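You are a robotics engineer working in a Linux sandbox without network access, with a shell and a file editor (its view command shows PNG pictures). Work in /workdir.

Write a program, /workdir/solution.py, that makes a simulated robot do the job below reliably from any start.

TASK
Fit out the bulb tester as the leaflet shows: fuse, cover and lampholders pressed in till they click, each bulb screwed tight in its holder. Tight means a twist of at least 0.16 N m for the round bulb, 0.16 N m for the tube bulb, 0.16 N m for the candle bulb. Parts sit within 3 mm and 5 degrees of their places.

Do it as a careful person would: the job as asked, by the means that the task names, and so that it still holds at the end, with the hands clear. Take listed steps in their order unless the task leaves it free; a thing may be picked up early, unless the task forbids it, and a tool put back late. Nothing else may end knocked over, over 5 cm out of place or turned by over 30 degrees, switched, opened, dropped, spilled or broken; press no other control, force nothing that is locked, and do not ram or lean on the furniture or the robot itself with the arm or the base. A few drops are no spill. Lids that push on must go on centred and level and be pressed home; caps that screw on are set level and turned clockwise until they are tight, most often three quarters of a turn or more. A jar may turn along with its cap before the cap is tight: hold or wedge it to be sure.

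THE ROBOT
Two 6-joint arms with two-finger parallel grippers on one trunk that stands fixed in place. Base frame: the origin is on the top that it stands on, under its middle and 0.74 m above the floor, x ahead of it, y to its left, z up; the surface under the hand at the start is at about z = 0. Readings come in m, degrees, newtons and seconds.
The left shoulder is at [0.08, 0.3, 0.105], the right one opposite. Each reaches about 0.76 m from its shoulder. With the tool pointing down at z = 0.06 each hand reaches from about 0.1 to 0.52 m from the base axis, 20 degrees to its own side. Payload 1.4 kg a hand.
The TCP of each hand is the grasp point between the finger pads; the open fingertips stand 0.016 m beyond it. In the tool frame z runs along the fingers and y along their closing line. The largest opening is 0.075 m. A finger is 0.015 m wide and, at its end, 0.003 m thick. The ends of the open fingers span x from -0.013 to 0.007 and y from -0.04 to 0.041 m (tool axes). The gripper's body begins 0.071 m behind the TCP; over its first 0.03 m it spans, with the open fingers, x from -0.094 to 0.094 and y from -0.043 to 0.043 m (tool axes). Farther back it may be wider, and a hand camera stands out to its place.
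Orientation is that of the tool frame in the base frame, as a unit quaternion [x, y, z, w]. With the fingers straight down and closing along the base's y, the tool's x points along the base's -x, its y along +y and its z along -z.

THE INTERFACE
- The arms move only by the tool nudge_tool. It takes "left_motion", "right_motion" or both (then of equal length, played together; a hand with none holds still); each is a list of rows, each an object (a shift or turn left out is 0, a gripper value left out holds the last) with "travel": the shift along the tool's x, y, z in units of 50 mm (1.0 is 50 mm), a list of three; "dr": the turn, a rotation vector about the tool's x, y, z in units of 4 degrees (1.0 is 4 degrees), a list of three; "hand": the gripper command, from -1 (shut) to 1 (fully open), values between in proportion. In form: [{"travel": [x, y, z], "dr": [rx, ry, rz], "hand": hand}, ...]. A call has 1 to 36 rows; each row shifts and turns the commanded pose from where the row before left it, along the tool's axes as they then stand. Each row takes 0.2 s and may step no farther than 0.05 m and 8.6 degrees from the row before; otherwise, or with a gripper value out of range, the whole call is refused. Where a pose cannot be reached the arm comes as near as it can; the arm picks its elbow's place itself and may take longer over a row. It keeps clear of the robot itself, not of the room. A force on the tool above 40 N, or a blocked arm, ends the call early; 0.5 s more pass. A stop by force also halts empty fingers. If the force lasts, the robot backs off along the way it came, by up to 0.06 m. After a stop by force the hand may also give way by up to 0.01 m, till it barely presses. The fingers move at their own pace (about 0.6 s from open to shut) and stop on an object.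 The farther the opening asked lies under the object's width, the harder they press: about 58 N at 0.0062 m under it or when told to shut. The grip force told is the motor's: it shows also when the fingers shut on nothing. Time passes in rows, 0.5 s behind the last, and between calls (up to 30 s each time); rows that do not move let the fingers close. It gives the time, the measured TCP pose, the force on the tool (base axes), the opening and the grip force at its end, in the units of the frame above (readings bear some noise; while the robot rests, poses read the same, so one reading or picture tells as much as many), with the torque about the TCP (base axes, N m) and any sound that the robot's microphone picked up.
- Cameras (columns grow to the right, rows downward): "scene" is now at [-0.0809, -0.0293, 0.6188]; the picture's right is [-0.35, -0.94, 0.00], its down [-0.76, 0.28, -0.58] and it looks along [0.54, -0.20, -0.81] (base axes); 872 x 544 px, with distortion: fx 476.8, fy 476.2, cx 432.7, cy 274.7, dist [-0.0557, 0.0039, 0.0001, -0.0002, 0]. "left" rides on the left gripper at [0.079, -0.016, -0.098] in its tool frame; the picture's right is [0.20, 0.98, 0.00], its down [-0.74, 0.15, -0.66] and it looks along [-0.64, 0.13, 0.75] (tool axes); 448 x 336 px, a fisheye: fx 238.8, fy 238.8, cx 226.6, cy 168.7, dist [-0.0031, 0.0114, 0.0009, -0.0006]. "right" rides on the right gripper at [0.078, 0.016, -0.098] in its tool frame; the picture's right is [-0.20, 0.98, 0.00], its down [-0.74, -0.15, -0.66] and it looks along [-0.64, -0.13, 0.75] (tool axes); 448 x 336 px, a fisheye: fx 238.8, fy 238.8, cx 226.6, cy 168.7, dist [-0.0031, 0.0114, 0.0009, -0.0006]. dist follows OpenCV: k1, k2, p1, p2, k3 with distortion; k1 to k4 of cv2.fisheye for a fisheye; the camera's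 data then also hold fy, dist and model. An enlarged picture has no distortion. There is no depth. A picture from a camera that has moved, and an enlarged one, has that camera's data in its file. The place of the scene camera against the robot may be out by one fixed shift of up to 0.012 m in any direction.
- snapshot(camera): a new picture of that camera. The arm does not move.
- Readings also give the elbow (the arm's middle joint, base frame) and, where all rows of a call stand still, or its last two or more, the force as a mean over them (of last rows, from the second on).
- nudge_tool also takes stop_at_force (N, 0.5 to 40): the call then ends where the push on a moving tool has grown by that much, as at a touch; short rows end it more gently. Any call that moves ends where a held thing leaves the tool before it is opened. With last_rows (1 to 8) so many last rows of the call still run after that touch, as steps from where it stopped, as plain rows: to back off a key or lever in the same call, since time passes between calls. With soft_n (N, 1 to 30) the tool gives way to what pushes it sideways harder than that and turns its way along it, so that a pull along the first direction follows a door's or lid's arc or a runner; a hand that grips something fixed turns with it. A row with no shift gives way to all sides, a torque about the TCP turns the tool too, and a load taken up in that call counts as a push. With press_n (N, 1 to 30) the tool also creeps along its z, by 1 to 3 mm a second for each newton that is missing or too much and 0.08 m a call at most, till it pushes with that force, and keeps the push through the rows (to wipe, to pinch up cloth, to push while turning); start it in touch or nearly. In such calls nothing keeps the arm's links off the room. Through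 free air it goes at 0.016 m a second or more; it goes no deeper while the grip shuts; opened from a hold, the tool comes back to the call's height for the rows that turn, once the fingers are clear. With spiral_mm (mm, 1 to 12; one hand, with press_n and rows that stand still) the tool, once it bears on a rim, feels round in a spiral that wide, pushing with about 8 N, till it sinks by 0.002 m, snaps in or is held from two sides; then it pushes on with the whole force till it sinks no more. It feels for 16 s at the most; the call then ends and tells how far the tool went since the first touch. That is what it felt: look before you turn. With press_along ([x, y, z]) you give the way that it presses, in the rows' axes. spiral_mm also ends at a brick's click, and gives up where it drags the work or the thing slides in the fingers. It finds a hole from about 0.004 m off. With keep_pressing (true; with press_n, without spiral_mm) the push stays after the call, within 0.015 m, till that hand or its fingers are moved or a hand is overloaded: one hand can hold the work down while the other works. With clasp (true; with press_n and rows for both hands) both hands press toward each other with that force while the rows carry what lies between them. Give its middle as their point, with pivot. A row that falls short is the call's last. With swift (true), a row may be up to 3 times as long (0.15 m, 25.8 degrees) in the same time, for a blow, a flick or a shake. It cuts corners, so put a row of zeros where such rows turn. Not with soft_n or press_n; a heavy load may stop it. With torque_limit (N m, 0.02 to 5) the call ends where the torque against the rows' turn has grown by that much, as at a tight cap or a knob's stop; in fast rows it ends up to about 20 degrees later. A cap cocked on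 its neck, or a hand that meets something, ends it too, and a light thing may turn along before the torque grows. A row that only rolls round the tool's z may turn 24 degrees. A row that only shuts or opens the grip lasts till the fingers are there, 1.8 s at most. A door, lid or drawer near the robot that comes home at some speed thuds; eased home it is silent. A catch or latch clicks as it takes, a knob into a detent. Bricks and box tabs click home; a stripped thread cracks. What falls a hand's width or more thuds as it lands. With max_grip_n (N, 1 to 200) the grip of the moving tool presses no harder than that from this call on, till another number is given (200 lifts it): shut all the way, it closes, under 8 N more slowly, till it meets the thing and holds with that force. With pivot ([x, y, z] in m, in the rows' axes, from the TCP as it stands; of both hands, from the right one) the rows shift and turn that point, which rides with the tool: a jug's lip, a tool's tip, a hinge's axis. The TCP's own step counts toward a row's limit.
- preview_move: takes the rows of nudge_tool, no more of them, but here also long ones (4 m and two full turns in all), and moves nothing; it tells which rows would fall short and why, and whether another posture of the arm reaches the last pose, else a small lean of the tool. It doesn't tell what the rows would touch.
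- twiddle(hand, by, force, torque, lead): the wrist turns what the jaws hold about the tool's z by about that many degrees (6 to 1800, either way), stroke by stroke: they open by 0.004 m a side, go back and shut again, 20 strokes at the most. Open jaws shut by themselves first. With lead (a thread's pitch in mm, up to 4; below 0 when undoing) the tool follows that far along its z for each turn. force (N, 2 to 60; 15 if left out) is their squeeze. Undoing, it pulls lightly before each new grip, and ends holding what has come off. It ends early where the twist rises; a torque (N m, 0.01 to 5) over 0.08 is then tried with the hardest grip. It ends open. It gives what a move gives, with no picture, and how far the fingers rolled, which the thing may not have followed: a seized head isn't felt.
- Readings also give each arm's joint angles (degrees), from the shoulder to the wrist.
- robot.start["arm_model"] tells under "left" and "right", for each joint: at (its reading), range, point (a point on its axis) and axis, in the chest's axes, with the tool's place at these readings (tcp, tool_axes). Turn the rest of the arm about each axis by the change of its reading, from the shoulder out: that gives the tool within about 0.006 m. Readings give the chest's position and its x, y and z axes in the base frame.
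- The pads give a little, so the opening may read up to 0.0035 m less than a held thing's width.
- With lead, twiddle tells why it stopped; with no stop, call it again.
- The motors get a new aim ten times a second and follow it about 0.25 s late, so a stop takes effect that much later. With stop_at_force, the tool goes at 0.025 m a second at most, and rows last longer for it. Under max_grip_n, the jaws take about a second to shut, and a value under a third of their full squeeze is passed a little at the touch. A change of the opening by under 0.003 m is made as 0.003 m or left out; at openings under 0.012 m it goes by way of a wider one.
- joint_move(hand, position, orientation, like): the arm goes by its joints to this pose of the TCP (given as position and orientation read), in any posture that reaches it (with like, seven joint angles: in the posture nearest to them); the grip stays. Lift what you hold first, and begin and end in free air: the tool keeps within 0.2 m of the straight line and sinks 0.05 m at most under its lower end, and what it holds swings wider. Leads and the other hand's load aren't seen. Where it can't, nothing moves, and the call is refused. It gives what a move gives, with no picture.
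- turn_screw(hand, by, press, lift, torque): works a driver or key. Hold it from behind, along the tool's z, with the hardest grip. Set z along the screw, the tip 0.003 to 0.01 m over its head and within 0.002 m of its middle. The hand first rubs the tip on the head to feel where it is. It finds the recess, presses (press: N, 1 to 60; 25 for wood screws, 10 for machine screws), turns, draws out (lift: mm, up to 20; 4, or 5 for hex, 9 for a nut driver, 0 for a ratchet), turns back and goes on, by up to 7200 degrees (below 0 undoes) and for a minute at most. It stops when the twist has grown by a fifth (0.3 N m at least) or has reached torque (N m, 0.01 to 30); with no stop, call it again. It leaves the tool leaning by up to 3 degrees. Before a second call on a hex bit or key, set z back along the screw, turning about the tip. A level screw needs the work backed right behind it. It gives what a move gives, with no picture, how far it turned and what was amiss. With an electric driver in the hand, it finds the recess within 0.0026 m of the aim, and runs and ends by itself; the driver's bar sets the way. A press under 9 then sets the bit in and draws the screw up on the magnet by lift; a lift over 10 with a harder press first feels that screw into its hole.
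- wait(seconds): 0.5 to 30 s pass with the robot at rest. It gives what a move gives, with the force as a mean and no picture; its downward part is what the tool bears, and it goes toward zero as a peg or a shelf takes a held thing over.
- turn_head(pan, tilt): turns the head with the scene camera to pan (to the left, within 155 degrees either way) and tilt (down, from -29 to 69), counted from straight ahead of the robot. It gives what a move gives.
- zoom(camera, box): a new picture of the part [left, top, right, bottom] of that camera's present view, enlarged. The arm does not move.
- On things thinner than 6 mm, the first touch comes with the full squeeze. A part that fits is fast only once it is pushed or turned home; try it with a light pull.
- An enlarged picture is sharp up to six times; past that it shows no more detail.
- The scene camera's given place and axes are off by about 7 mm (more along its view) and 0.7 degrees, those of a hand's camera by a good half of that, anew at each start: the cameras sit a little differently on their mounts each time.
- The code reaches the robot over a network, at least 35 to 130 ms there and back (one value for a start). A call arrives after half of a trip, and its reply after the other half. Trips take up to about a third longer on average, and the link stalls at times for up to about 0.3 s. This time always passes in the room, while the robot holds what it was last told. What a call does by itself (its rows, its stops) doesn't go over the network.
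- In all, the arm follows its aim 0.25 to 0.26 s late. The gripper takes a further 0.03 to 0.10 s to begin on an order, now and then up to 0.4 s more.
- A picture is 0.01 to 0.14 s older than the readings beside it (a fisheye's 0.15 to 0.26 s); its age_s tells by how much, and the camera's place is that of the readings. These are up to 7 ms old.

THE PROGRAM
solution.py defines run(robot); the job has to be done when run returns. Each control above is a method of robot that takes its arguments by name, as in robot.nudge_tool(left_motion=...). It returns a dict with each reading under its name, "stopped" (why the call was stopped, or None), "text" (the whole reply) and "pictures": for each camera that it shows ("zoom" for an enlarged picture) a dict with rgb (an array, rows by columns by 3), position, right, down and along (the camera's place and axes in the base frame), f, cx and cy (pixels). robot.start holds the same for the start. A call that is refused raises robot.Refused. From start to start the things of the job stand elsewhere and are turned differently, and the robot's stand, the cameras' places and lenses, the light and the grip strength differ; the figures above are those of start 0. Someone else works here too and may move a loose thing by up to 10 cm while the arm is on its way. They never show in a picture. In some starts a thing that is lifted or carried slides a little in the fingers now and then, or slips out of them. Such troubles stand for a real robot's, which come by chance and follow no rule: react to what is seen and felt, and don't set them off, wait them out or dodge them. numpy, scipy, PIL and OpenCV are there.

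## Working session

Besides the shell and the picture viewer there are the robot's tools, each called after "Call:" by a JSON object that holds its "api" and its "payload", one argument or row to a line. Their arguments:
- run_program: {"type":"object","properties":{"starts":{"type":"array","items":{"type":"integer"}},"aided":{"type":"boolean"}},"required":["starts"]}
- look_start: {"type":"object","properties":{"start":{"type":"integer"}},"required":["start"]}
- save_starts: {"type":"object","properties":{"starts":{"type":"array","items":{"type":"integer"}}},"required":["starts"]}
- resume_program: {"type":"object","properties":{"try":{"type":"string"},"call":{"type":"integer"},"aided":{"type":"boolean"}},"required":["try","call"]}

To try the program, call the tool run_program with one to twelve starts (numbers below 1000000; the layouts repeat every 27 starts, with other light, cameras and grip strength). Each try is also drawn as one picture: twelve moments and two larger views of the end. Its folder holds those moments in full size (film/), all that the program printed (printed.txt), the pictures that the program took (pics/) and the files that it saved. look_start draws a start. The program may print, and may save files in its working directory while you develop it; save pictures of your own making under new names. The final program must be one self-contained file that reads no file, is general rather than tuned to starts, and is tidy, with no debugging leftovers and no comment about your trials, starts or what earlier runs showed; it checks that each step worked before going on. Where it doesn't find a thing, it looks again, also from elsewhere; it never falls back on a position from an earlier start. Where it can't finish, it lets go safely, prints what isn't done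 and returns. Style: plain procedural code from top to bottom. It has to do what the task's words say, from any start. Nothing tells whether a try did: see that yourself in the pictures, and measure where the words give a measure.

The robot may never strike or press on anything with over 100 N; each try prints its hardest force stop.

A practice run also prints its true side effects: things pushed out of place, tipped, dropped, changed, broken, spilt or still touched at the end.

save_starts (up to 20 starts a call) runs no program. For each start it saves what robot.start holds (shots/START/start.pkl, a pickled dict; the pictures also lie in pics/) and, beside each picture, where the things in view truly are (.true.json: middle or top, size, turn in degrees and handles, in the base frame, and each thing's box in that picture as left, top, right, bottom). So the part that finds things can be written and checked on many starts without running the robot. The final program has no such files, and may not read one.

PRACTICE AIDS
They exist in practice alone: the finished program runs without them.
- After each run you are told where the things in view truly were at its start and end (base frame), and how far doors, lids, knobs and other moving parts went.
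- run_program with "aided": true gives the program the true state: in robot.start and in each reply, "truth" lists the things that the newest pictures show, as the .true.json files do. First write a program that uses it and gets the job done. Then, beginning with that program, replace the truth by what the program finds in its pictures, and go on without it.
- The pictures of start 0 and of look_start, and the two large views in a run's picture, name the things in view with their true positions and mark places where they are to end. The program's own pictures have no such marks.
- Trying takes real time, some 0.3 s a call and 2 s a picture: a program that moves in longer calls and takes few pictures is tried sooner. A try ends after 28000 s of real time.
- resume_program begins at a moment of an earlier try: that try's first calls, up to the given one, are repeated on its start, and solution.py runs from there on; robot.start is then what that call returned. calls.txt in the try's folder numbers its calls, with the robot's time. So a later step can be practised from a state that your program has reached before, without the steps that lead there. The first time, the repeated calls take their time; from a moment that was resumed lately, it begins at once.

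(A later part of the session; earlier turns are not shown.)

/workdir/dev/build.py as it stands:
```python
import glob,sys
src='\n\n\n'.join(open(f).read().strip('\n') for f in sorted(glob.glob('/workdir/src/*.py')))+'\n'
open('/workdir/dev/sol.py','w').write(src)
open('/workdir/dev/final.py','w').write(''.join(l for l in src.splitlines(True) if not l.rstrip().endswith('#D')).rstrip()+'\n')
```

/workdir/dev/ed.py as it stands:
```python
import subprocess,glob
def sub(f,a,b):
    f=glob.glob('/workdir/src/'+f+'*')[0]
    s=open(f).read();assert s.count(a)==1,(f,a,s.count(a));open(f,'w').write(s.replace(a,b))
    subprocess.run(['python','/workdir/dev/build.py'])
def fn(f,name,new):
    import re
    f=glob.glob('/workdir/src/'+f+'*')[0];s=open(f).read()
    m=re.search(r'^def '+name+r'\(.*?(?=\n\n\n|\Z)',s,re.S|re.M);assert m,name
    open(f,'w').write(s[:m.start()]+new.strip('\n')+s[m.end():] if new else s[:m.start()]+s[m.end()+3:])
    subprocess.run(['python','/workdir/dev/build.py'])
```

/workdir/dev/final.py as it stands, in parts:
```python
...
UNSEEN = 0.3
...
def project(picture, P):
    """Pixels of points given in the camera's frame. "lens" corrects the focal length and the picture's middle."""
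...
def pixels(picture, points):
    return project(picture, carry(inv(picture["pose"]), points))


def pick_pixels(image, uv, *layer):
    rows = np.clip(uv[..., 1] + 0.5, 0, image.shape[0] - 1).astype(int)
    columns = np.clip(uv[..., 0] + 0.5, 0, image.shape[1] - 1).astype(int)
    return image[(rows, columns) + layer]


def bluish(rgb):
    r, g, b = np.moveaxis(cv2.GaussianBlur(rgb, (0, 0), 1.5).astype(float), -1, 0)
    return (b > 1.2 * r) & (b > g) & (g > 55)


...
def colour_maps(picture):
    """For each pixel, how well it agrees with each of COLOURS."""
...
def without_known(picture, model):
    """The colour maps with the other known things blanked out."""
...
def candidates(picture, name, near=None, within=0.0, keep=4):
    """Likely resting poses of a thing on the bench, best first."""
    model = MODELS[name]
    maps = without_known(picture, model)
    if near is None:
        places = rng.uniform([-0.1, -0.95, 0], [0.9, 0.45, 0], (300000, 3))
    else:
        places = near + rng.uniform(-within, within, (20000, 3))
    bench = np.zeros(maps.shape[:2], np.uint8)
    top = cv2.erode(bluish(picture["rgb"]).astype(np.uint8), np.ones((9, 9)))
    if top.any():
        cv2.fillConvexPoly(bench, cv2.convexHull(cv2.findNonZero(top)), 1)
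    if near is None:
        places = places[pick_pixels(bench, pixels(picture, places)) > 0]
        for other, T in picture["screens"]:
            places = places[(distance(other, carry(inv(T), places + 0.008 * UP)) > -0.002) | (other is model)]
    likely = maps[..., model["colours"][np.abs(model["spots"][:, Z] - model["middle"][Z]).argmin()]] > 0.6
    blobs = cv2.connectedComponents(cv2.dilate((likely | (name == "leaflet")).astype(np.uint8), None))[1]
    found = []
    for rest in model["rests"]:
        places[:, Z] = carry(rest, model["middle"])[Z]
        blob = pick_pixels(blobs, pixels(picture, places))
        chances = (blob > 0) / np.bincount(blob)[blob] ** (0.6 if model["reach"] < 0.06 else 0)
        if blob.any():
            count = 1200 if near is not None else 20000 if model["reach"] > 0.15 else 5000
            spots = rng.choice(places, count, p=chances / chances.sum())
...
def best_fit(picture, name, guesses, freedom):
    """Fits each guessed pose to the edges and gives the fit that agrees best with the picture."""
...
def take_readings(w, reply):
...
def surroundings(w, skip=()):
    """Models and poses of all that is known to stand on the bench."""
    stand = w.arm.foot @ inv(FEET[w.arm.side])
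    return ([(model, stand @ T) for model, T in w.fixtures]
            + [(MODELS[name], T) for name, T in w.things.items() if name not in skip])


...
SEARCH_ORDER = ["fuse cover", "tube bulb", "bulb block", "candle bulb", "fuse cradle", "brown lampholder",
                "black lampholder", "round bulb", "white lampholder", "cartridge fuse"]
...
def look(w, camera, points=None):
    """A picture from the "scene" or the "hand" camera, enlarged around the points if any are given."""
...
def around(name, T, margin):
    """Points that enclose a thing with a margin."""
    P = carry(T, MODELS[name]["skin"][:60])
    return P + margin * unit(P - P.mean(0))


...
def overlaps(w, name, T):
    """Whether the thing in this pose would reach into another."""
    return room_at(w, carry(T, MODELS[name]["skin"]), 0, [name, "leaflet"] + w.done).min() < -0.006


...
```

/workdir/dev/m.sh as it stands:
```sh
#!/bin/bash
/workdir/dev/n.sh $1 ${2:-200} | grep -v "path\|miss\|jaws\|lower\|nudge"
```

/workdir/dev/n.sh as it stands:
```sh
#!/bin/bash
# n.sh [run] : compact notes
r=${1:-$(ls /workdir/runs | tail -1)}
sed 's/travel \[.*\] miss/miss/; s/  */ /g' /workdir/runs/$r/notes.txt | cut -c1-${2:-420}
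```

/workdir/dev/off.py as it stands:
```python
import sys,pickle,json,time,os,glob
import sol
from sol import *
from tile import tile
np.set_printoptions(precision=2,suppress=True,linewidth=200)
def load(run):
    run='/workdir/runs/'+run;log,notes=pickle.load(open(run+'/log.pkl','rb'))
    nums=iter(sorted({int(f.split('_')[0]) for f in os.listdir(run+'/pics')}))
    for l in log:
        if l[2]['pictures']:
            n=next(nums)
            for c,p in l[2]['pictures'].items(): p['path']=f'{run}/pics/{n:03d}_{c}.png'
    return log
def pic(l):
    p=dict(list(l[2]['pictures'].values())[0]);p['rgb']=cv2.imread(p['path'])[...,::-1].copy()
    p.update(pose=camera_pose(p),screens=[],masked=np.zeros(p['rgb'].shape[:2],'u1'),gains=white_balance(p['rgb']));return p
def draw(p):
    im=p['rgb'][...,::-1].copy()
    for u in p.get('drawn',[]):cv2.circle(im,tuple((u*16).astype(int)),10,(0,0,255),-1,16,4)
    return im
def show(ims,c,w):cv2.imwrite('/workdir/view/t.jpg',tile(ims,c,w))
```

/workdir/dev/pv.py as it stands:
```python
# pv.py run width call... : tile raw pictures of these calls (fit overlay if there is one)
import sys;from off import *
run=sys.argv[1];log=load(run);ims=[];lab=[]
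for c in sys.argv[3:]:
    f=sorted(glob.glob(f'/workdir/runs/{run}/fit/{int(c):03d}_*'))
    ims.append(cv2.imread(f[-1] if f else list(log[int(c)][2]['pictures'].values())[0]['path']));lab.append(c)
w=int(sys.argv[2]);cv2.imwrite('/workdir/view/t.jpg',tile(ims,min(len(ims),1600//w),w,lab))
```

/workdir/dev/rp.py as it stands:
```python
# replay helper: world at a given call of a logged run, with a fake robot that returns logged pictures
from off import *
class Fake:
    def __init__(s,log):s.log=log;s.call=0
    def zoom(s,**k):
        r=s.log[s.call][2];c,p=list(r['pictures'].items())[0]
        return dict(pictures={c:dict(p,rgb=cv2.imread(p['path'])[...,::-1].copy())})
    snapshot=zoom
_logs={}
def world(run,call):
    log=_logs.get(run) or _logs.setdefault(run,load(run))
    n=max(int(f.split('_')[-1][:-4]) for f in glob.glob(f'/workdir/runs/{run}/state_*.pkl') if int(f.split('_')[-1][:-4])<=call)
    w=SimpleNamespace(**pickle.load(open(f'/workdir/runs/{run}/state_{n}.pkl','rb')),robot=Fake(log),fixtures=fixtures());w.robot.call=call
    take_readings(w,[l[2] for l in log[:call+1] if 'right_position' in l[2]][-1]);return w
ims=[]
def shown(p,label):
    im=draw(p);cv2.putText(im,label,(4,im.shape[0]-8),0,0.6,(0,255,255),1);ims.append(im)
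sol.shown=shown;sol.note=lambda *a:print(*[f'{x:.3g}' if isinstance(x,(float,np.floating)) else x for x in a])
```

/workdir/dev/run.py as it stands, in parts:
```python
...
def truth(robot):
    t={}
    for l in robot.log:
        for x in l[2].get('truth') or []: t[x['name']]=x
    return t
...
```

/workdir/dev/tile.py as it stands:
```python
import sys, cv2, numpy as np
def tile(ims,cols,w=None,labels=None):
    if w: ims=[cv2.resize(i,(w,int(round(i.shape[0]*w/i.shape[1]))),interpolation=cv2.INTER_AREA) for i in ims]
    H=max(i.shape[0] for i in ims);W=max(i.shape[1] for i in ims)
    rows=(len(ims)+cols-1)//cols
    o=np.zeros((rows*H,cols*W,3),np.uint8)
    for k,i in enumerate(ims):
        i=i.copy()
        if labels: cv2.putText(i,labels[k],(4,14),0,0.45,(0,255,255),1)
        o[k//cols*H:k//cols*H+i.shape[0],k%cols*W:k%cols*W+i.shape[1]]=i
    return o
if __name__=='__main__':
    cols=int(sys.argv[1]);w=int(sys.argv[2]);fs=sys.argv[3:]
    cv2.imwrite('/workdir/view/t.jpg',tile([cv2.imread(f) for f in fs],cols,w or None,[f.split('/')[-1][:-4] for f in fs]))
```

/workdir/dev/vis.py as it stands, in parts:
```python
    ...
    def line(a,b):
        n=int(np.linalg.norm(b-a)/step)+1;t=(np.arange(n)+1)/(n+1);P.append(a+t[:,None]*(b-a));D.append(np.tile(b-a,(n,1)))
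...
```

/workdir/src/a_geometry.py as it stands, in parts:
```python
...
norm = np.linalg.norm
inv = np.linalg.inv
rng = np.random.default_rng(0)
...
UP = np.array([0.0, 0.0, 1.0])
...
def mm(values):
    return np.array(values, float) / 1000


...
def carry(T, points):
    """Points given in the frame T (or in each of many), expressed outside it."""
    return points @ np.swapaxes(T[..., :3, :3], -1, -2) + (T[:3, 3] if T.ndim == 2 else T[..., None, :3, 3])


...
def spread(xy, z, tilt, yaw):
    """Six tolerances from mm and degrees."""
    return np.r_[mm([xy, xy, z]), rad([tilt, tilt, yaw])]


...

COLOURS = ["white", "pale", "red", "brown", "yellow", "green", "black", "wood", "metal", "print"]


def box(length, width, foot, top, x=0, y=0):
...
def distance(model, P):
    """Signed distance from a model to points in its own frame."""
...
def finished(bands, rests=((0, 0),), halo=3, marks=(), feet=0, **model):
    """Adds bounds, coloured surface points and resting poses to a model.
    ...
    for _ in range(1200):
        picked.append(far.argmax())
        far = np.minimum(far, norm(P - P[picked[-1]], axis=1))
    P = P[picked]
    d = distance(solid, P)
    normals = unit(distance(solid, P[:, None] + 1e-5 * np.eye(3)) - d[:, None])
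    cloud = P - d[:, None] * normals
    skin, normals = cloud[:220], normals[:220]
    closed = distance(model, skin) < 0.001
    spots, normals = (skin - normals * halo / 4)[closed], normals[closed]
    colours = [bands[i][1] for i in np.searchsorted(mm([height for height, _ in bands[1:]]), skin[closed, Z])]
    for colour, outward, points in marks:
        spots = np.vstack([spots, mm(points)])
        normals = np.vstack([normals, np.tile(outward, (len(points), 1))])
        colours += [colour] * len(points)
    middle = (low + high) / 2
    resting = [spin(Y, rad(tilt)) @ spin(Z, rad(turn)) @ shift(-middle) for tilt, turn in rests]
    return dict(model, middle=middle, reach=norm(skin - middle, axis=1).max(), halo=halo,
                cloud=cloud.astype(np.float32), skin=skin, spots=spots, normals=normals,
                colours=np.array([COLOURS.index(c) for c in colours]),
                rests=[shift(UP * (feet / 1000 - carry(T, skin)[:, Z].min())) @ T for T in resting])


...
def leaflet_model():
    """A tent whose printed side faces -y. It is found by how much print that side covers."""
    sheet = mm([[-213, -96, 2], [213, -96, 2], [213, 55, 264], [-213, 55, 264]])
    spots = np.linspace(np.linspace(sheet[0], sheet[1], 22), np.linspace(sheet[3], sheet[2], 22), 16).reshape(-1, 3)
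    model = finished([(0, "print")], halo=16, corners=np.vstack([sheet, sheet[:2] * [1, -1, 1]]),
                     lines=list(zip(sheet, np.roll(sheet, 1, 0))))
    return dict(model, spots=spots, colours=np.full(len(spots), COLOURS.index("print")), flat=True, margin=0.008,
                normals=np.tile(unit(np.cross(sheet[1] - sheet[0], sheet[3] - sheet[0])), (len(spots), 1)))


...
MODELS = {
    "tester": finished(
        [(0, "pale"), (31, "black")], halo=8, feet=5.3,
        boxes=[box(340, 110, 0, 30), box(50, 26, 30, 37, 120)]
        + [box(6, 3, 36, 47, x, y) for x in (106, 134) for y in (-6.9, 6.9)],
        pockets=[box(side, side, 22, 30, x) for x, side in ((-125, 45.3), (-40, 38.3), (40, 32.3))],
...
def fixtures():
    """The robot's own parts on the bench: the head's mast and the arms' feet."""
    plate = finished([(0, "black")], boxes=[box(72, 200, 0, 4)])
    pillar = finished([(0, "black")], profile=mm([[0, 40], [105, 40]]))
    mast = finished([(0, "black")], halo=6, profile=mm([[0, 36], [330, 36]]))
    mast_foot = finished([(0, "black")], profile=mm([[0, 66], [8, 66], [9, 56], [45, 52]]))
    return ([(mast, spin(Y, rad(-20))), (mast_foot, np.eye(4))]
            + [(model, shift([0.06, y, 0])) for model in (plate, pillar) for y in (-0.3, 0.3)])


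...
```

View /workdir/view/t2.jpg

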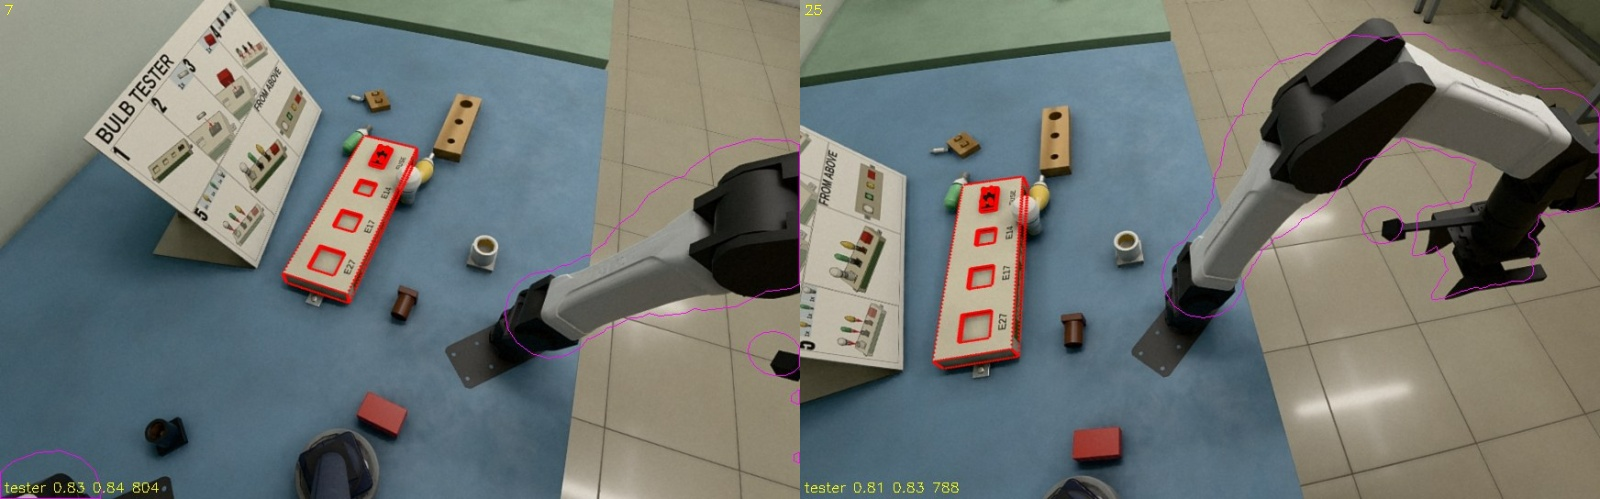

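```bash
cd /workdir/runs; for r in 02[89]_* 03*; do if [ -f $r/notes.txt ]; then l=$(grep -m1 "vs truth" $r/notes.txt); n=$(sed '/vs truth/q' $r/notes.txt | grep -c inspect); echo -n "$r:$n$(echo $l | grep -o '[a-z]* MISSING' | tr '\n' ' ')  "; fi; done; echo; cd ../dev;  OMP_NUM_THREADS=1 python - <<'E'
from rp import *
run='034_start100';name='round bulb';out=[]
for run in ('034_start100','029_start19'):
    log=load(run);n=sorted(int(f.split('_')[-1][:-4]) for f in glob.glob(f'/workdir/runs/{run}/state_*.pkl'))[1]
    w=world(run,n);w.things.pop(name,None)
    call=[i for i,l in enumerate(log) if l[0]=='snapshot'][1]
    w.robot.call=call;take_readings(w,log[call-1][2])
    p=look(w,'scene');m=MODELS[name]
    maps=without_known(p,m)
    c=np.array([t for t in log[call][2]['truth'] if t['name']==name][0]['centre'])
    uv=pixels(p,c[None])[0].astype(int)
    sl=np.s_[max(uv[1]-50,0):uv[1]+50,max(uv[0]-50,0):uv[0]+50]
    out+=[p['rgb'][sl][...,::-1].copy()]+[cv2.cvtColor((a[sl][...,0]*255).astype('u1'),cv2.COLOR_GRAY2BGR) for a in (colour_maps(p),maps)]+[cv2.resize(cv2.cvtColor((maps[...,0]*255).astype('u1'),cv2.COLOR_GRAY2BGR),(400,400))]
    for s,T in candidates(p,name,keep=3)[:18:2]:print(round(s,2),carry(T,m['middle'])*1000,overlaps(w,name,T))
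    print('near',[(round(s,2),T[2,2].round(1)) for s,T in candidates(p,name,c,.015)[:4]])
show(out,4,380)
E
```

```text
028_start1:10  028_start15:15  028_start19:17  028_start2:10  028_start22:12  028_start3:10  028_start6:10  028_start9:11  029_start0:10  029_start10:10  029_start11:10  029_start12:11  029_start13:10  029_start14:10  029_start19:19  029_start22:11  029_start4:10  029_start5:11canbu MISSING   029_start7:10  029_start9:39roubu MISSING brola MISSING fuscr MISSING   030_start12:11  030_start17:11  030_start18:10  030_start2:10  030_start20:10  030_start21:10  030_start22:10  030_start23:10  030_start24:10  030_start25:10  030_start26:10  030_start9:12  033_start27:10  033_start56:10  033_start58:10  033_start59:12canbu MISSING   033_start62:10  033_start63:12  033_start64:10  033_start65:10  033_start67:10  033_start71:10  033_start72:10  033_start74:12  034_start100:23roubu MISSING   034_start103:10  034_start107:10  034_start81:10  034_start82:15  034_start84:10  034_start85:10  034_start88:10  034_start90:11  034_start93:10  034_start95:10  034_start96:11  
0.66 [ 123.87 -503.46   40.  ] False
0.62 [621.8  405.41  19.78] False
0.61 [ 123.87 -503.46   40.  ] False
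0.5 [-109.38 -276.33   40.  ] False
0.49 [642.55 386.71  40.  ] False
0.47 [ -71.77 -311.46   40.  ] False
0.44 [621.8  405.41  19.78] False
0.44 [637.01 394.63  40.  ] False
0.42 [-109.38 -276.33   40.  ] False
near [(np.float32(0.41), np.float64(0.2)), (np.float32(0.37), np.float64(1.0)), (np.float32(0.37), np.float64(0.2)), (np.float32(0.37), np.float64(0.2))]
0.66 [ 111.01 -504.11   40.  ] False
0.62 [553.68 464.02  19.78] False
0.54 [575.78 438.58  19.78] False
0.52 [555.37 464.32  40.  ] False
0.5 [554.47 463.25  40.  ] False
0.46 [ -89.37 -306.58   40.  ] False
0.46 [ -93.44 -301.85   40.  ] False
0.45 [575.78 438.58  19.78] False
0.42 [555.37 464.32  40.  ] False
near [(np.float32(0.36), np.float64(1.0)), (np.float32(0.35), np.float64(0.2)), (np.float32(0.34), np.float64(1.0)), (np.float32(0.34), np.float64(1.0))]
```

View /workdir/view/t.jpg

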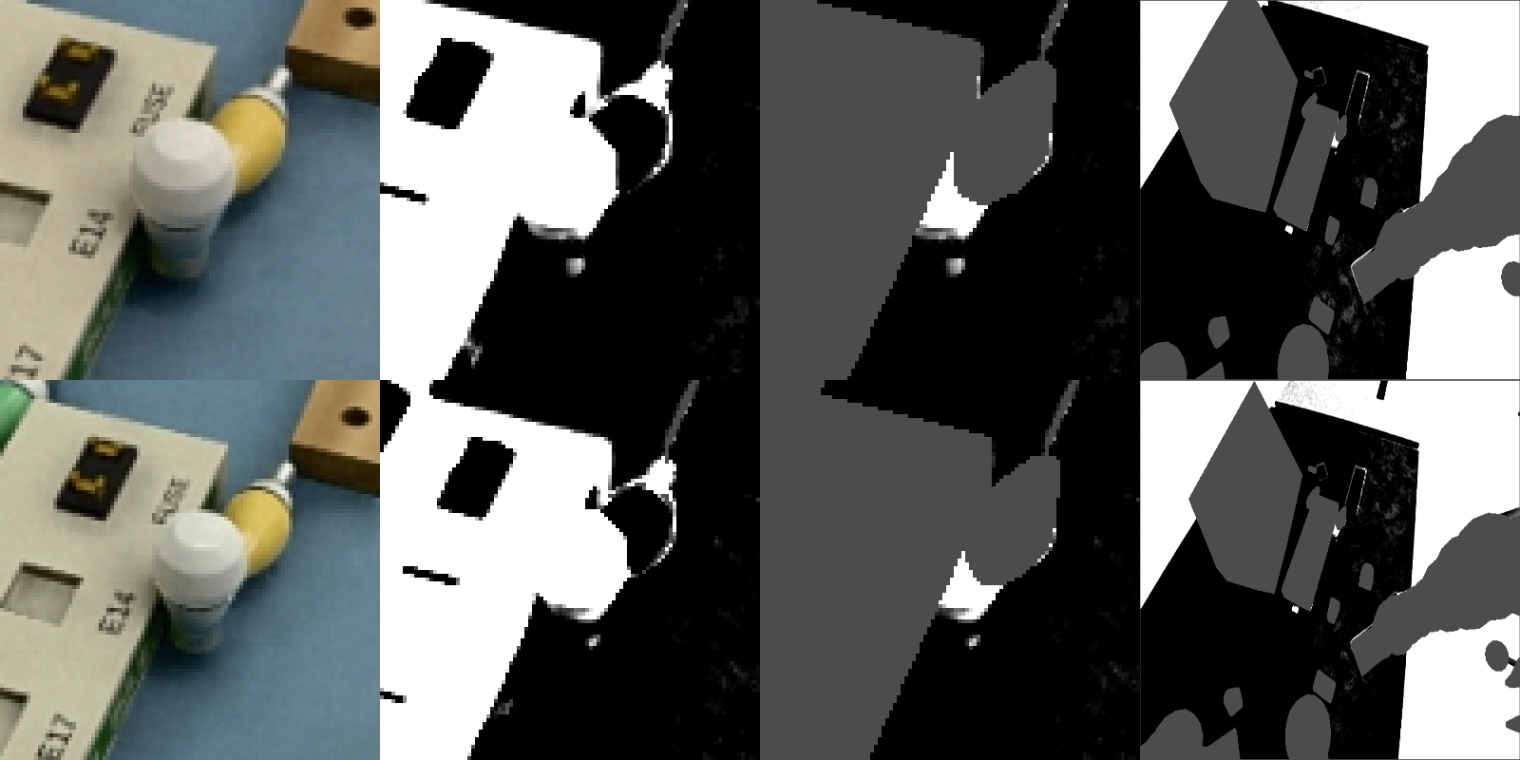

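```bash
cd /workdir/dev; nproc; OMP_NUM_THREADS=1 python pv.py 034_start88 530 311 313 317
```

```text
2
```

View /workdir/view/t.jpg

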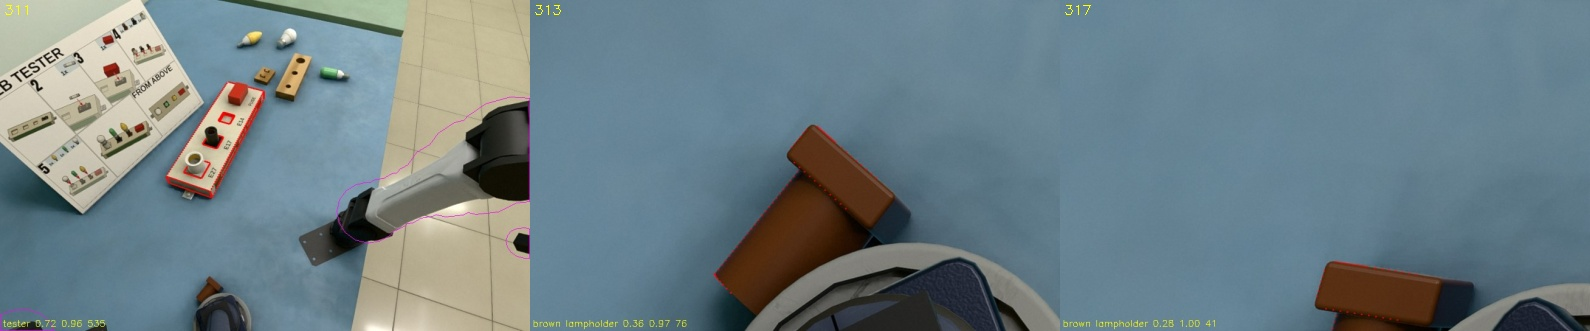

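```bash
cd /workdir/dev; cat > t19.py <<'E'
# rank of the true candidate in the first survey picture of logged runs
from rp import *
import rp
from multiprocessing import Pool
sol.note=lambda*a:0
def one(run):
    log=load(run);ns=sorted(int(f.split('_')[-1][:-4]) for f in glob.glob(f'/workdir/runs/{run}/state_*.pkl'))
    if len(ns)<2:return run+' -'
    w=world(run,ns[1]);known=dict(w.things);w.things={k:known[k] for k in('tester','leaflet') if k in known}
    call=[i for i,l in enumerate(log) if l[0]=='turn_head' and l[1].get('pan')==-25][0]+1
    w.robot.call=call;w.arm.errors=0*w.arm.errors;take_readings(w,log[call-1][2])
    p=look(w,'scene');out=run[:3]+'_'+run[9:];truth={t['name']:t for l in log[:ns[1]][::-1] for t in l[2].get('truth') or []}
    for name in SEARCH_ORDER:
        m=MODELS[name];p['screens']=surroundings(w)
        if name not in known and name not in truth: out+=' (%s?)'%name[:5];continue
        c=carry(known[name],m['middle']) if name in known else np.array(truth[name]['centre'])
        tried=[];hit=None;other=0
        for s,T in candidates(p,name,keep=9//len(m['rests'])):
            mid=carry(T,m['middle'])
            if s>.2 and all(norm(mid-o)>.02 for o in tried) and not overlaps(w,name,T):
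                if norm(mid-c)<.02 and hit is None:hit=(len(tried),s)
                elif norm(mid-c)>.04:other=max(other,s)
                tried.append(mid)
        if hit is None: out+=' %s NONE'%name[:7]
        elif hit[0] or hit[1]-other<.15: out+=' %s #%d %.2f/%.2f'%(name[:7],*hit,other)
        if name in known:w.things[name]=known[name]
    rp._logs.clear();return out
runs=[r for r in sorted(os.listdir('/workdir/runs')) if r[:3] in sys.argv[1].split(',') or r in sys.argv[1].split(',')]
with Pool(2) as P:
    for o in P.imap(one,runs):print(o,end=' | ',flush=True)
E
time OMP_NUM_THREADS=1 python t19.py 029,030,033,034 > /tmp/rank0.txt 2>&1; cat /tmp/rank0.txt
```

```text
029_0 cartrid #0 0.84/0.80 | 029_10 | 029_11 | 029_12 cartrid #0 0.86/0.71 | 029_13 | 029_14 | 029_19 candle  #1 0.62/0.41 round b NONE | 029_22 cartrid #3 0.55/0.71 | 029_4 | 029_5 candle  NONE | 029_7 | 029_start9 - | 030_12 cartrid #0 0.86/0.76 | 030_17 round b #0 0.82/0.70 | 030_18 | 030_2 | 030_20 black l #0 0.49/0.44 cartrid #3 0.73/0.84 | 030_21 | 030_22 fuse co #1 0.47/0.00 white l #0 0.70/0.64 cartrid #0 0.63/0.58 | 030_23 tube bu #0 0.84/0.80 | 030_24 round b #0 0.78/0.69 | 030_25 | 030_26 fuse co NONE cartrid #0 0.56/0.55 | 030_9 candle  #0 0.93/0.80 round b #2 0.65/0.71 cartrid #1 0.60/0.71 | 033_27 | 033_56 | 033_58 fuse co #1 0.90/0.00 | 033_59 candle  NONE | 033_62 round b #0 0.80/0.70 cartrid #0 0.77/0.65 | 033_63 candle  #0 0.93/0.81 cartrid #1 0.65/0.69 | 033_64 | 033_65 | 033_67 | 033_71 round b #0 0.85/0.73 | 033_72 fuse co #1 0.82/0.00 | 033_74 | 034_100 candle  #1 0.62/0.41 round b NONE | 034_103 fuse co #1 0.33/0.00 cartrid #0 0.66/0.60 | 034_107 cartrid #0 0.69/0.57 | 034_81 round b #3 0.66/0.72 | 034_82 tube bu #1 0.78/0.80 bulb bl NONE | 034_84 round b #3 0.67/0.69 | 034_85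 | 034_88 | 034_90 candle  #0 0.94/0.81 round b #0 0.76/0.71 cartrid #1 0.58/0.59 | 034_93 | 034_95 | 034_96 cartrid #2 0.68/0.72 | 
real	3m49.074s
user	7m21.357s
sys	0m3.098s
```

```bash
cd /workdir/dev; python - <<'E'
from ed import *
sub('b','''    if near is None:
        places = rng.uniform([-0.1, -0.95, 0], [0.9, 0.45, 0], (300000, 3))
    else:
        places = near + rng.uniform(-within, within, (20000, 3))
    bench = np.zeros(maps.shape[:2], np.uint8)
    top = cv2.erode(bluish(picture["rgb"]).astype(np.uint8), np.ones((9, 9)))
    if top.any():
        cv2.fillConvexPoly(bench, cv2.convexHull(cv2.findNonZero(top)), 1)
    if near is None:
        places = places[pick_pixels(bench, pixels(picture, places)) > 0]
        for other, T in picture["screens"]:
            places = places[(distance(other, carry(inv(T), places + 0.008 * UP)) > -0.002) | (other is model)]
''','''    if near is None:
        bench = np.zeros(maps.shape[:2], np.uint8)
        top = cv2.erode(bluish(picture["rgb"]).astype(np.uint8), np.ones((9, 9)))
        if top.any():
            cv2.fillConvexPoly(bench, cv2.convexHull(cv2.findNonZero(top)), 1)
        if name != "leaflet":
            maps[bench == 0] = UNSEEN
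        places = rng.uniform([-0.1, -0.95, 0], [0.9, 0.45, 0], (300000, 3))
        places = places[pick_pixels(bench, pixels(picture, places)) > 0]
        for other, T in picture["screens"]:
            places = places[(distance(other, carry(inv(T), places + 0.008 * UP)) > -0.002) | (other is model)]
    else:
        places = near + rng.uniform(-within, within, (20000, 3))
''')
E
sed -i "s/elif norm(mid-c)>.04:other=max(other,s)/elif norm(mid-c)>.04 and s>other:other=s;om=(mid[:2]*1000).round().astype(int)/; s/out+=' %s #%d %.2f\/%.2f'%(name\[:7\],\*hit,other)/out+=' %s #%d %.2f\/%.2f%s'%(name[:7],*hit,other,om if other else '')/" t19.py; time OMP_NUM_THREADS=1 python t19.py 029,030,033,034 > /tmp/rank1.txt 2>&1; cat /tmp/rank1.txt
```

```text
029_0 cartrid #0 0.84/0.80[  -2 -491] | 029_10 | 029_11 | 029_12 cartrid #0 0.86/0.71[ 698 -271] | 029_13 | 029_14 | 029_19 candle  #1 0.62/0.41[ 379 -313] round b NONE | 029_22 cartrid #3 0.53/0.71[ 594 -439] | 029_4 | 029_5 candle  NONE | 029_7 | 029_start9 - | 030_12 cartrid #0 0.86/0.76[ 730 -271] | 030_17 round b #0 0.82/0.70[ 254 -294] | 030_18 | 030_2 | 030_20 black l #0 0.49/0.43[105 267] cartrid #3 0.73/0.83[163 460] | 030_21 cartrid #0 0.74/0.59[  17 -231] | 030_22 fuse co #1 0.47/0.00 cartrid #0 0.63/0.57[ 565 -569] | 030_23 tube bu #0 0.86/0.80[ 587 -561] | 030_24 round b #0 0.78/0.65[ 175 -212] | 030_25 | 030_26 fuse co NONE cartrid #0 0.56/0.55[283  -9] | 030_9 candle  #0 0.93/0.80[ 206 -197] round b #2 0.65/0.72[ 155 -237] cartrid #1 0.60/0.71[  16 -224] | 033_27 | 033_56 | 033_58 fuse co #1 0.90/0.00 | 033_59 candle  NONE | 033_62 round b #0 0.81/0.70[ 329 -234] cartrid #0 0.77/0.65[  17 -218] | 033_63 candle  #0 0.93/0.81[ 226 -195] cartrid #1 0.64/0.71[ 136 -516] | 033_64 | 033_65 | 033_67 | 033_71 round b #0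 0.85/0.73[ 258 -291] | 033_72 fuse co #1 0.82/0.00 | 033_74 round b #1 0.91/0.00 | 034_100 candle  #1 0.62/0.41[ 376 -306] round b NONE | 034_103 fuse co #1 0.33/0.00 cartrid #0 0.66/0.60[ 565 -545] | 034_107 cartrid #0 0.69/0.57[289 -14] | 034_81 cartrid #0 0.84/0.72[-69 -57] | 034_82 tube bu #1 0.77/0.80[ 600 -521] bulb bl NONE | 034_84 round b #1 0.67/0.66[ 142 -124] | 034_85 | 034_88 | 034_90 candle  #0 0.94/0.81[ 210 -195] round b #0 0.76/0.72[ 137 -210] cartrid #1 0.59/0.59[  19 -227] | 034_93 | 034_95 | 034_96 cartrid #2 0.68/0.72[  41 -192] | 
real	3m46.448s
user	7m16.567s
sys	0m2.991s
```

```bash
cd /workdir/dev; python - <<'E'
from ed import *
sub('a','''    closed = distance(model, skin) < 0.001
    spots, normals = (skin - normals * halo / 4)[closed], normals[closed]
    colours = [bands[i][1] for i in np.searchsorted(mm([height for height, _ in bands[1:]]), skin[closed, Z])]
''','''    tints = np.array([bands[i][1] for i in np.searchsorted(mm([height for height, _ in bands[1:]]), skin[:, Z])])
    closed = distance(model, skin) < 0.001
    spots, normals, colours = (skin - normals * halo / 4)[closed], normals[closed], list(tints[closed])
''')
sub('a','''                colours=np.array([COLOURS.index(c) for c in colours]),
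''','''                colours=np.array([COLOURS.index(c) for c in colours]), dull=skin[~np.isin(tints, VIVID)],
''')
sub('a','''"wood", "metal", "print"]
''','''"wood", "metal", "print"]
VIVID = ["red", "yellow", "green", "wood"]
''')
sub('a','''    model = finished([(0, "print")], halo=16, corners=np.vstack([sheet, sheet[:2] * [1, -1, 1]]),
                     lines=list(zip(sheet, np.roll(sheet, 1, 0))))
    return dict(model, spots=spots, colours=np.full(len(spots), COLOURS.index("print")), flat=True, margin=0.008,
''','''    corners = np.vstack([sheet, sheet[:2] * [1, -1, 1]])
    model = finished([(0, "print")], halo=16, corners=corners, lines=list(zip(sheet, np.roll(sheet, 1, 0))))
    return dict(model, spots=spots, colours=np.full(len(spots), COLOURS.index("print")), dull=1.02 * corners,
                flat=True, margin=0.008,
''')
sub('a','profile=mm([[0, 66], [8, 66], [9, 56], [45, 52]])','profile=mm([[0, 46], [30, 46], [34, 57], [56, 57]])')
E
grep -n "def without_known" -A18 ../src/b_vision.py | head -5
```

```text
202:def without_known(picture, model):
203-    """The colour maps with the other known things blanked out."""
204-    known = np.zeros(picture["rgb"].shape[:2], np.uint8)
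205-    for other, T in picture["screens"]:
206-        if other is not model and "skin" in other:
```

```bash
cd /workdir/dev; python - <<'E'
from ed import *
sub('a','''dull=1.02 * corners,
                flat=True, margin=0.008,
''','''flat=True, margin=0.008,
                skin=1.02 * corners, dull=1.02 * corners,
''')
fn('b','without_known','''def without_known(picture, model):
    """The colour maps with the other known things blanked out; their vivid parts pass only for the warm colours."""
    maps = colour_maps(picture).copy()
    for points, colours in (("skin", ["wood", "brown", "yellow"]), ("dull", COLOURS)):
        known = np.zeros(maps.shape[:2], np.uint8)
        for other, T in picture["screens"]:
            P = carry(inv(picture["pose"]) @ T, other[points])
            if other is not model and (P[:, Z] > 0.02).any():
                cv2.fillConvexPoly(known, cv2.convexHull(project(picture, P[P[:, Z] > 0.02]).astype(np.int32)), 1)
        maps[(cv2.dilate(known, np.ones((3, 3))) > 0)[..., None] & np.isin(COLOURS, colours)] = UNSEEN
    return maps
''')
E
grep -n '"screens"\|screens=' ../src/*.py | cut -c1-170;  time OMP_NUM_THREADS=1 python t19.py 029,030,033,034 > /tmp/rank2.txt 2>&1; cat /tmp/rank2.txt
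```

```text
../src/b_vision.py:132:    for other, place in [(model, T)] + [item for item in picture["screens"] if item[0] is not model]:
../src/b_vision.py:207:        for other, T in picture["screens"]:
../src/b_vision.py:228:        for other, T in picture["screens"]:
../src/e_looking.py:29:    picture = dict(picture, gains=w.gains[source], screens=surroundings(w))
../src/e_looking.py:40:        picture["screens"].append((MODELS[w.held], picture["tool"] @ inv(w.grip)))
../src/e_looking.py:65:        picture.update(pose=w.head_fix @ camera_pose(picture), screens=surroundings(w))
../src/e_looking.py:169:    picture["screens"] = surroundings(w)
../src/e_looking.py:291:        picture.update(pose=true_mount(arm, arm.errors), masked=0 * picture["masked"], screens=[])
../src/g_handling.py:66:    views = [(dict(p, pose=inv(p["tool"]) @ p["pose"], screens=[(m, inv(p["tool"]) @ T) for m, T in p["screens"]]),
../src/g_handling.py:293:    close["screens"].append((MODELS[part.name], T))
029_0 cartrid #0 0.85/0.80[  -3 -497] | 029_10 | 029_11 | 029_12 | 029_13 | 029_14 | 029_19 candle  #1 0.62/0.41[ 379 -313] round b #2 0.52/0.64[ 193 -342] | 029_22 cartrid #1 0.61/0.71[ 594 -439] | 029_4 | 029_5 candle  NONE | 029_7 | 029_start9 - | 030_12 cartrid #0 0.86/0.76[ 716 -270] | 030_17 round b #0 0.81/0.70[ 253 -294] | 030_18 | 030_2 | 030_20 black l #0 0.49/0.45[104 258] cartrid #2 0.75/0.83[162 464] | 030_21 cartrid #0 0.74/0.68[-22 -57] | 030_22 fuse co #1 0.47/0.00 cartrid #0 0.64/0.58[ 569 -571] | 030_23 tube bu #0 0.86/0.80[ 587 -561] | 030_24 round b #0 0.78/0.67[ 208 -226] | 030_25 | 030_26 fuse co NONE cartrid #2 0.55/0.57[ 705 -524] | 030_9 candle  #0 0.93/0.80[ 206 -197] round b #2 0.66/0.72[ 154 -237] cartrid #1 0.61/0.71[  17 -225] | 033_27 | 033_56 | 033_58 fuse co #1 0.90/0.00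 | 033_59 candle  NONE | 033_62 round b #0 0.82/0.70[ 329 -234] cartrid #0 0.77/0.64[  17 -218] | 033_63 candle  #0 0.93/0.81[ 227 -195] cartrid #1 0.65/0.72[ 134 -510] | 033_64 | 033_65 | 033_67 | 033_71 round b #0 0.85/0.74[ 258 -291] | 033_72 fuse co #1 0.82/0.00 | 033_74 | 034_100 candle  #1 0.62/0.41[ 376 -306] round b #2 0.52/0.60[ 195 -335] | 034_103 fuse co #1 0.33/0.00 cartrid #0 0.66/0.60[ 557 -538] | 034_107 cartrid #0 0.68/0.62[ 734 -523] | 034_81 cartrid #0 0.83/0.73[-70 -57] | 034_82 tube bu #1 0.77/0.80[ 600 -521] bulb bl NONE | 034_84 round b #1 0.69/0.69[ 171 -129] | 034_85 | 034_88 | 034_90 candle  #0 0.94/0.82[ 209 -194] round b #0 0.75/0.71[ 165 -226] cartrid #0 0.59/0.59[  19 -227] | 034_93 | 034_95 | 034_96 cartrid #2 0.70/0.72[  41 -192] | 
real	3m54.729s
user	7m33.073s
sys	0m3.017s
```

```bash
cd /workdir/dev; ./m.sh 030_start26 140 | head -6; ./m.sh 034_start82 140 | head -30 | grep -v FREE; OMP_NUM_THREADS=1 python - <<'E'
from off import *
a=load('030_start26');b=load('034_start82')
f=lambda log,i:cv2.imread(list(log[i][2]['pictures'].values())[0]['path'])
show([f(a,7),f(b,7)],2,800)
E
```

```text
[0 0s r2] SAVED 0
[3 2s r44] overview -12 0.942 876
[8 23s r68] overview -25 0.931 888
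[9 23s r92] inspect scene fuse cover 0.973 0.973 0.958 92 30.4 False
[10 23s r104] inspect scene tube bulb 0.923 0.923 0.939 214 78.8 False
[11 23s r113] inspect scene bulb block 0.945 0.945 0.99 208 60.5 False
[0 0s r3] SAVED 0
[3 2s r53] overview -12 0.906 866
[8 26s r88] overview -25 0.927 885
[9 26s r124] inspect scene fuse cover 0.897 0.897 0.99 95 36.9 False
[10 26s r157] inspect scene tube bulb 0.825 0.825 0.793 176 46.1 False
[11 26s r174] inspect scene bulb block 0.874 0.888 0.995 198 49.9 True
[12 26s r182] inspect scene bulb block 0.5 0.5 0.314 66 15.1 False
[13 26s r199] inspect scene candle bulb 0.892 0.892 0.914 222 97.8 False
[14 26s r215] inspect scene fuse cradle 0.902 0.902 0.93 280 70.8 False
[15 26s r234] inspect scene brown lampholder 0.868 0.868 0.994 157 61.9 False
[16 26s r251] inspect scene black lampholder 0.61 0.61 0.987 233 89.9 False
[17 26s r282] inspect scene round bulb 0.827 0.827 0.814 184 83 False
[18 26s r295] inspect scene white lampholder 0.652 0.652 0.962 226 94.3 False
[19 26s r309] inspect scene cartridge fuse 0.836 0.836 0.972 209 96.2 False
[22 70s r316] overview -55 0.947 903
[23 70s r326] inspect scene bulb block 0.853 0.866 1 199 51.8 True
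[24 70s r334] inspect scene bulb block 0.85 0.864 1 199 51.8 True
[27 77s r343] overview 15 0.905 862
[28 77s r352] inspect scene bulb block 0.883 0.897 0.98 195 44.9 True
[29 77s r357] inspect scene bulb block 0.806 0.806 0.555 111 16 False
[32 84s r364] overview -25 0.926 884
[32 84s r364] vs truth whila [-8 5 0] roubu [-9 4 0] blala [-8 6 -1] tubbu [-2 0 -6] brola [-9 5 -1] canbu [-8 5 0] carfu [-8 5 0] fusco [-8
[37 95s r373] fingers [0.98 0.98 0.98 0.98] [ 1.75 2.93 -9.28 -6.68 -11.83 -0.72]
[40 95s r379] tester 0.911 697 [ 12.7 0.22 0.18 -15.89 -14.7 95.18]
[45 104s r389] fingers [0.97 0.97 0.97 0.97] [ 0.07 0.03 -0.01 -2.06 0.23 2.76]
[48 104s r394] tester 0.908 546 [-4.28 0.09 -2.9 -6.79 6.92 9.14]
[52 112s r405] tester 0.89 650 [ 1.91 -0.04 1.57 -0.09 -11.08 -3.82]
[56 117s r414] tester 0.911 614 [-0.54 1.21 0.01 8.92 0.56 -1.04]
```

View /workdir/view/t.jpg

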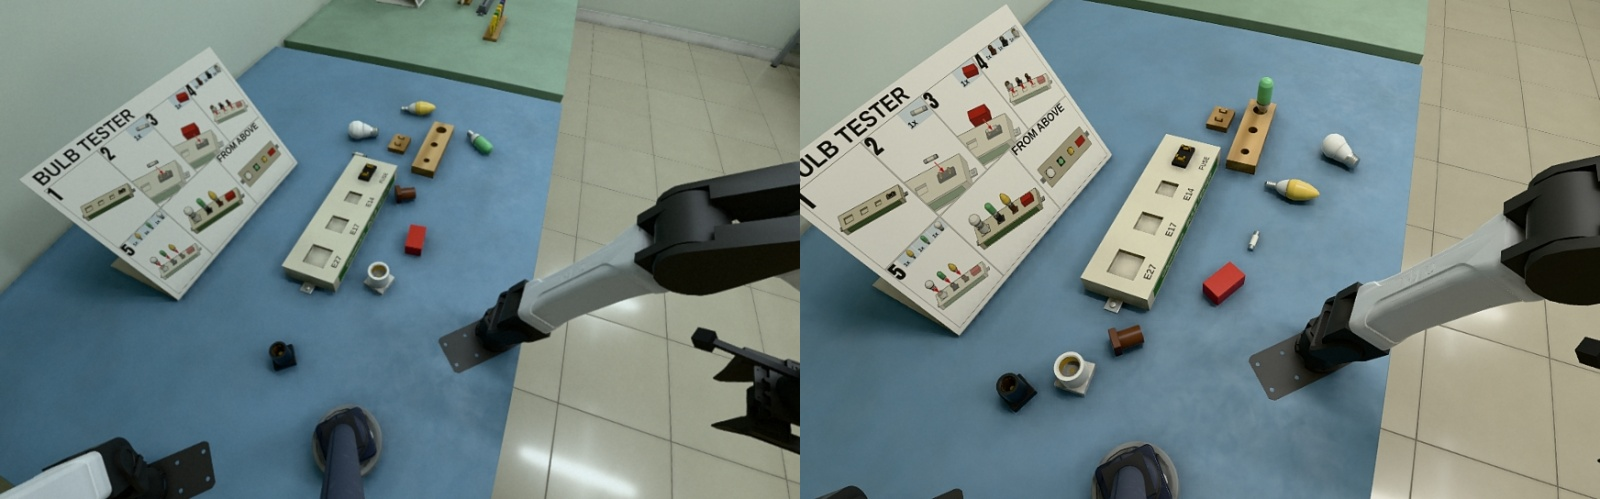

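```bash
cd /workdir/dev; OMP_NUM_THREADS=1 python - <<'E'
from rp import *
out=[]
for run in ('030_start26','034_start88','033_start64'):
    log=load(run);ns=sorted(int(f.split('_')[-1][:-4]) for f in glob.glob(f'/workdir/runs/{run}/state_*.pkl'))
    w=world(run,ns[1]);w.robot.call=11;w.arm.errors=0*w.arm.errors;take_readings(w,log[6][2]);T=w.things['bulb block']
    p=look(w,'scene',around('bulb block',T,.02))
    T=best_fit(p,'bulb block',[T],spread(2,.4,.4,2))['pose']
    x,y=np.meshgrid(np.arange(-100,100,.25),np.arange(-30,30,.25))
    uv=pixels(p,carry(T,np.dstack([x,y,0*x+24]).reshape(-1,3)/1000)).reshape(*x.shape,2)
    im=cv2.remap(p['rgb'][...,::-1].copy(),uv.astype('f4'),None,1)
    for k in range(0,800,40):cv2.line(im,(k,115),(k,125),(255,255,255) if k!=400 else (0,0,255))
    out.append(im)
show(out,1,800)
print([t for t in load('034_start82')[7][2]['truth'] if t['name'] in('tube bulb','bulb block')])
E
```

```text
[{'name': 'tube bulb', 'centre': [0.536, -0.475, 0.052], 'size': [0.029, 0.029, 0.092], 'yaw': 88.0, 'tilt': 0, 'foot_top_z': [0.006, 0.098]}]
```

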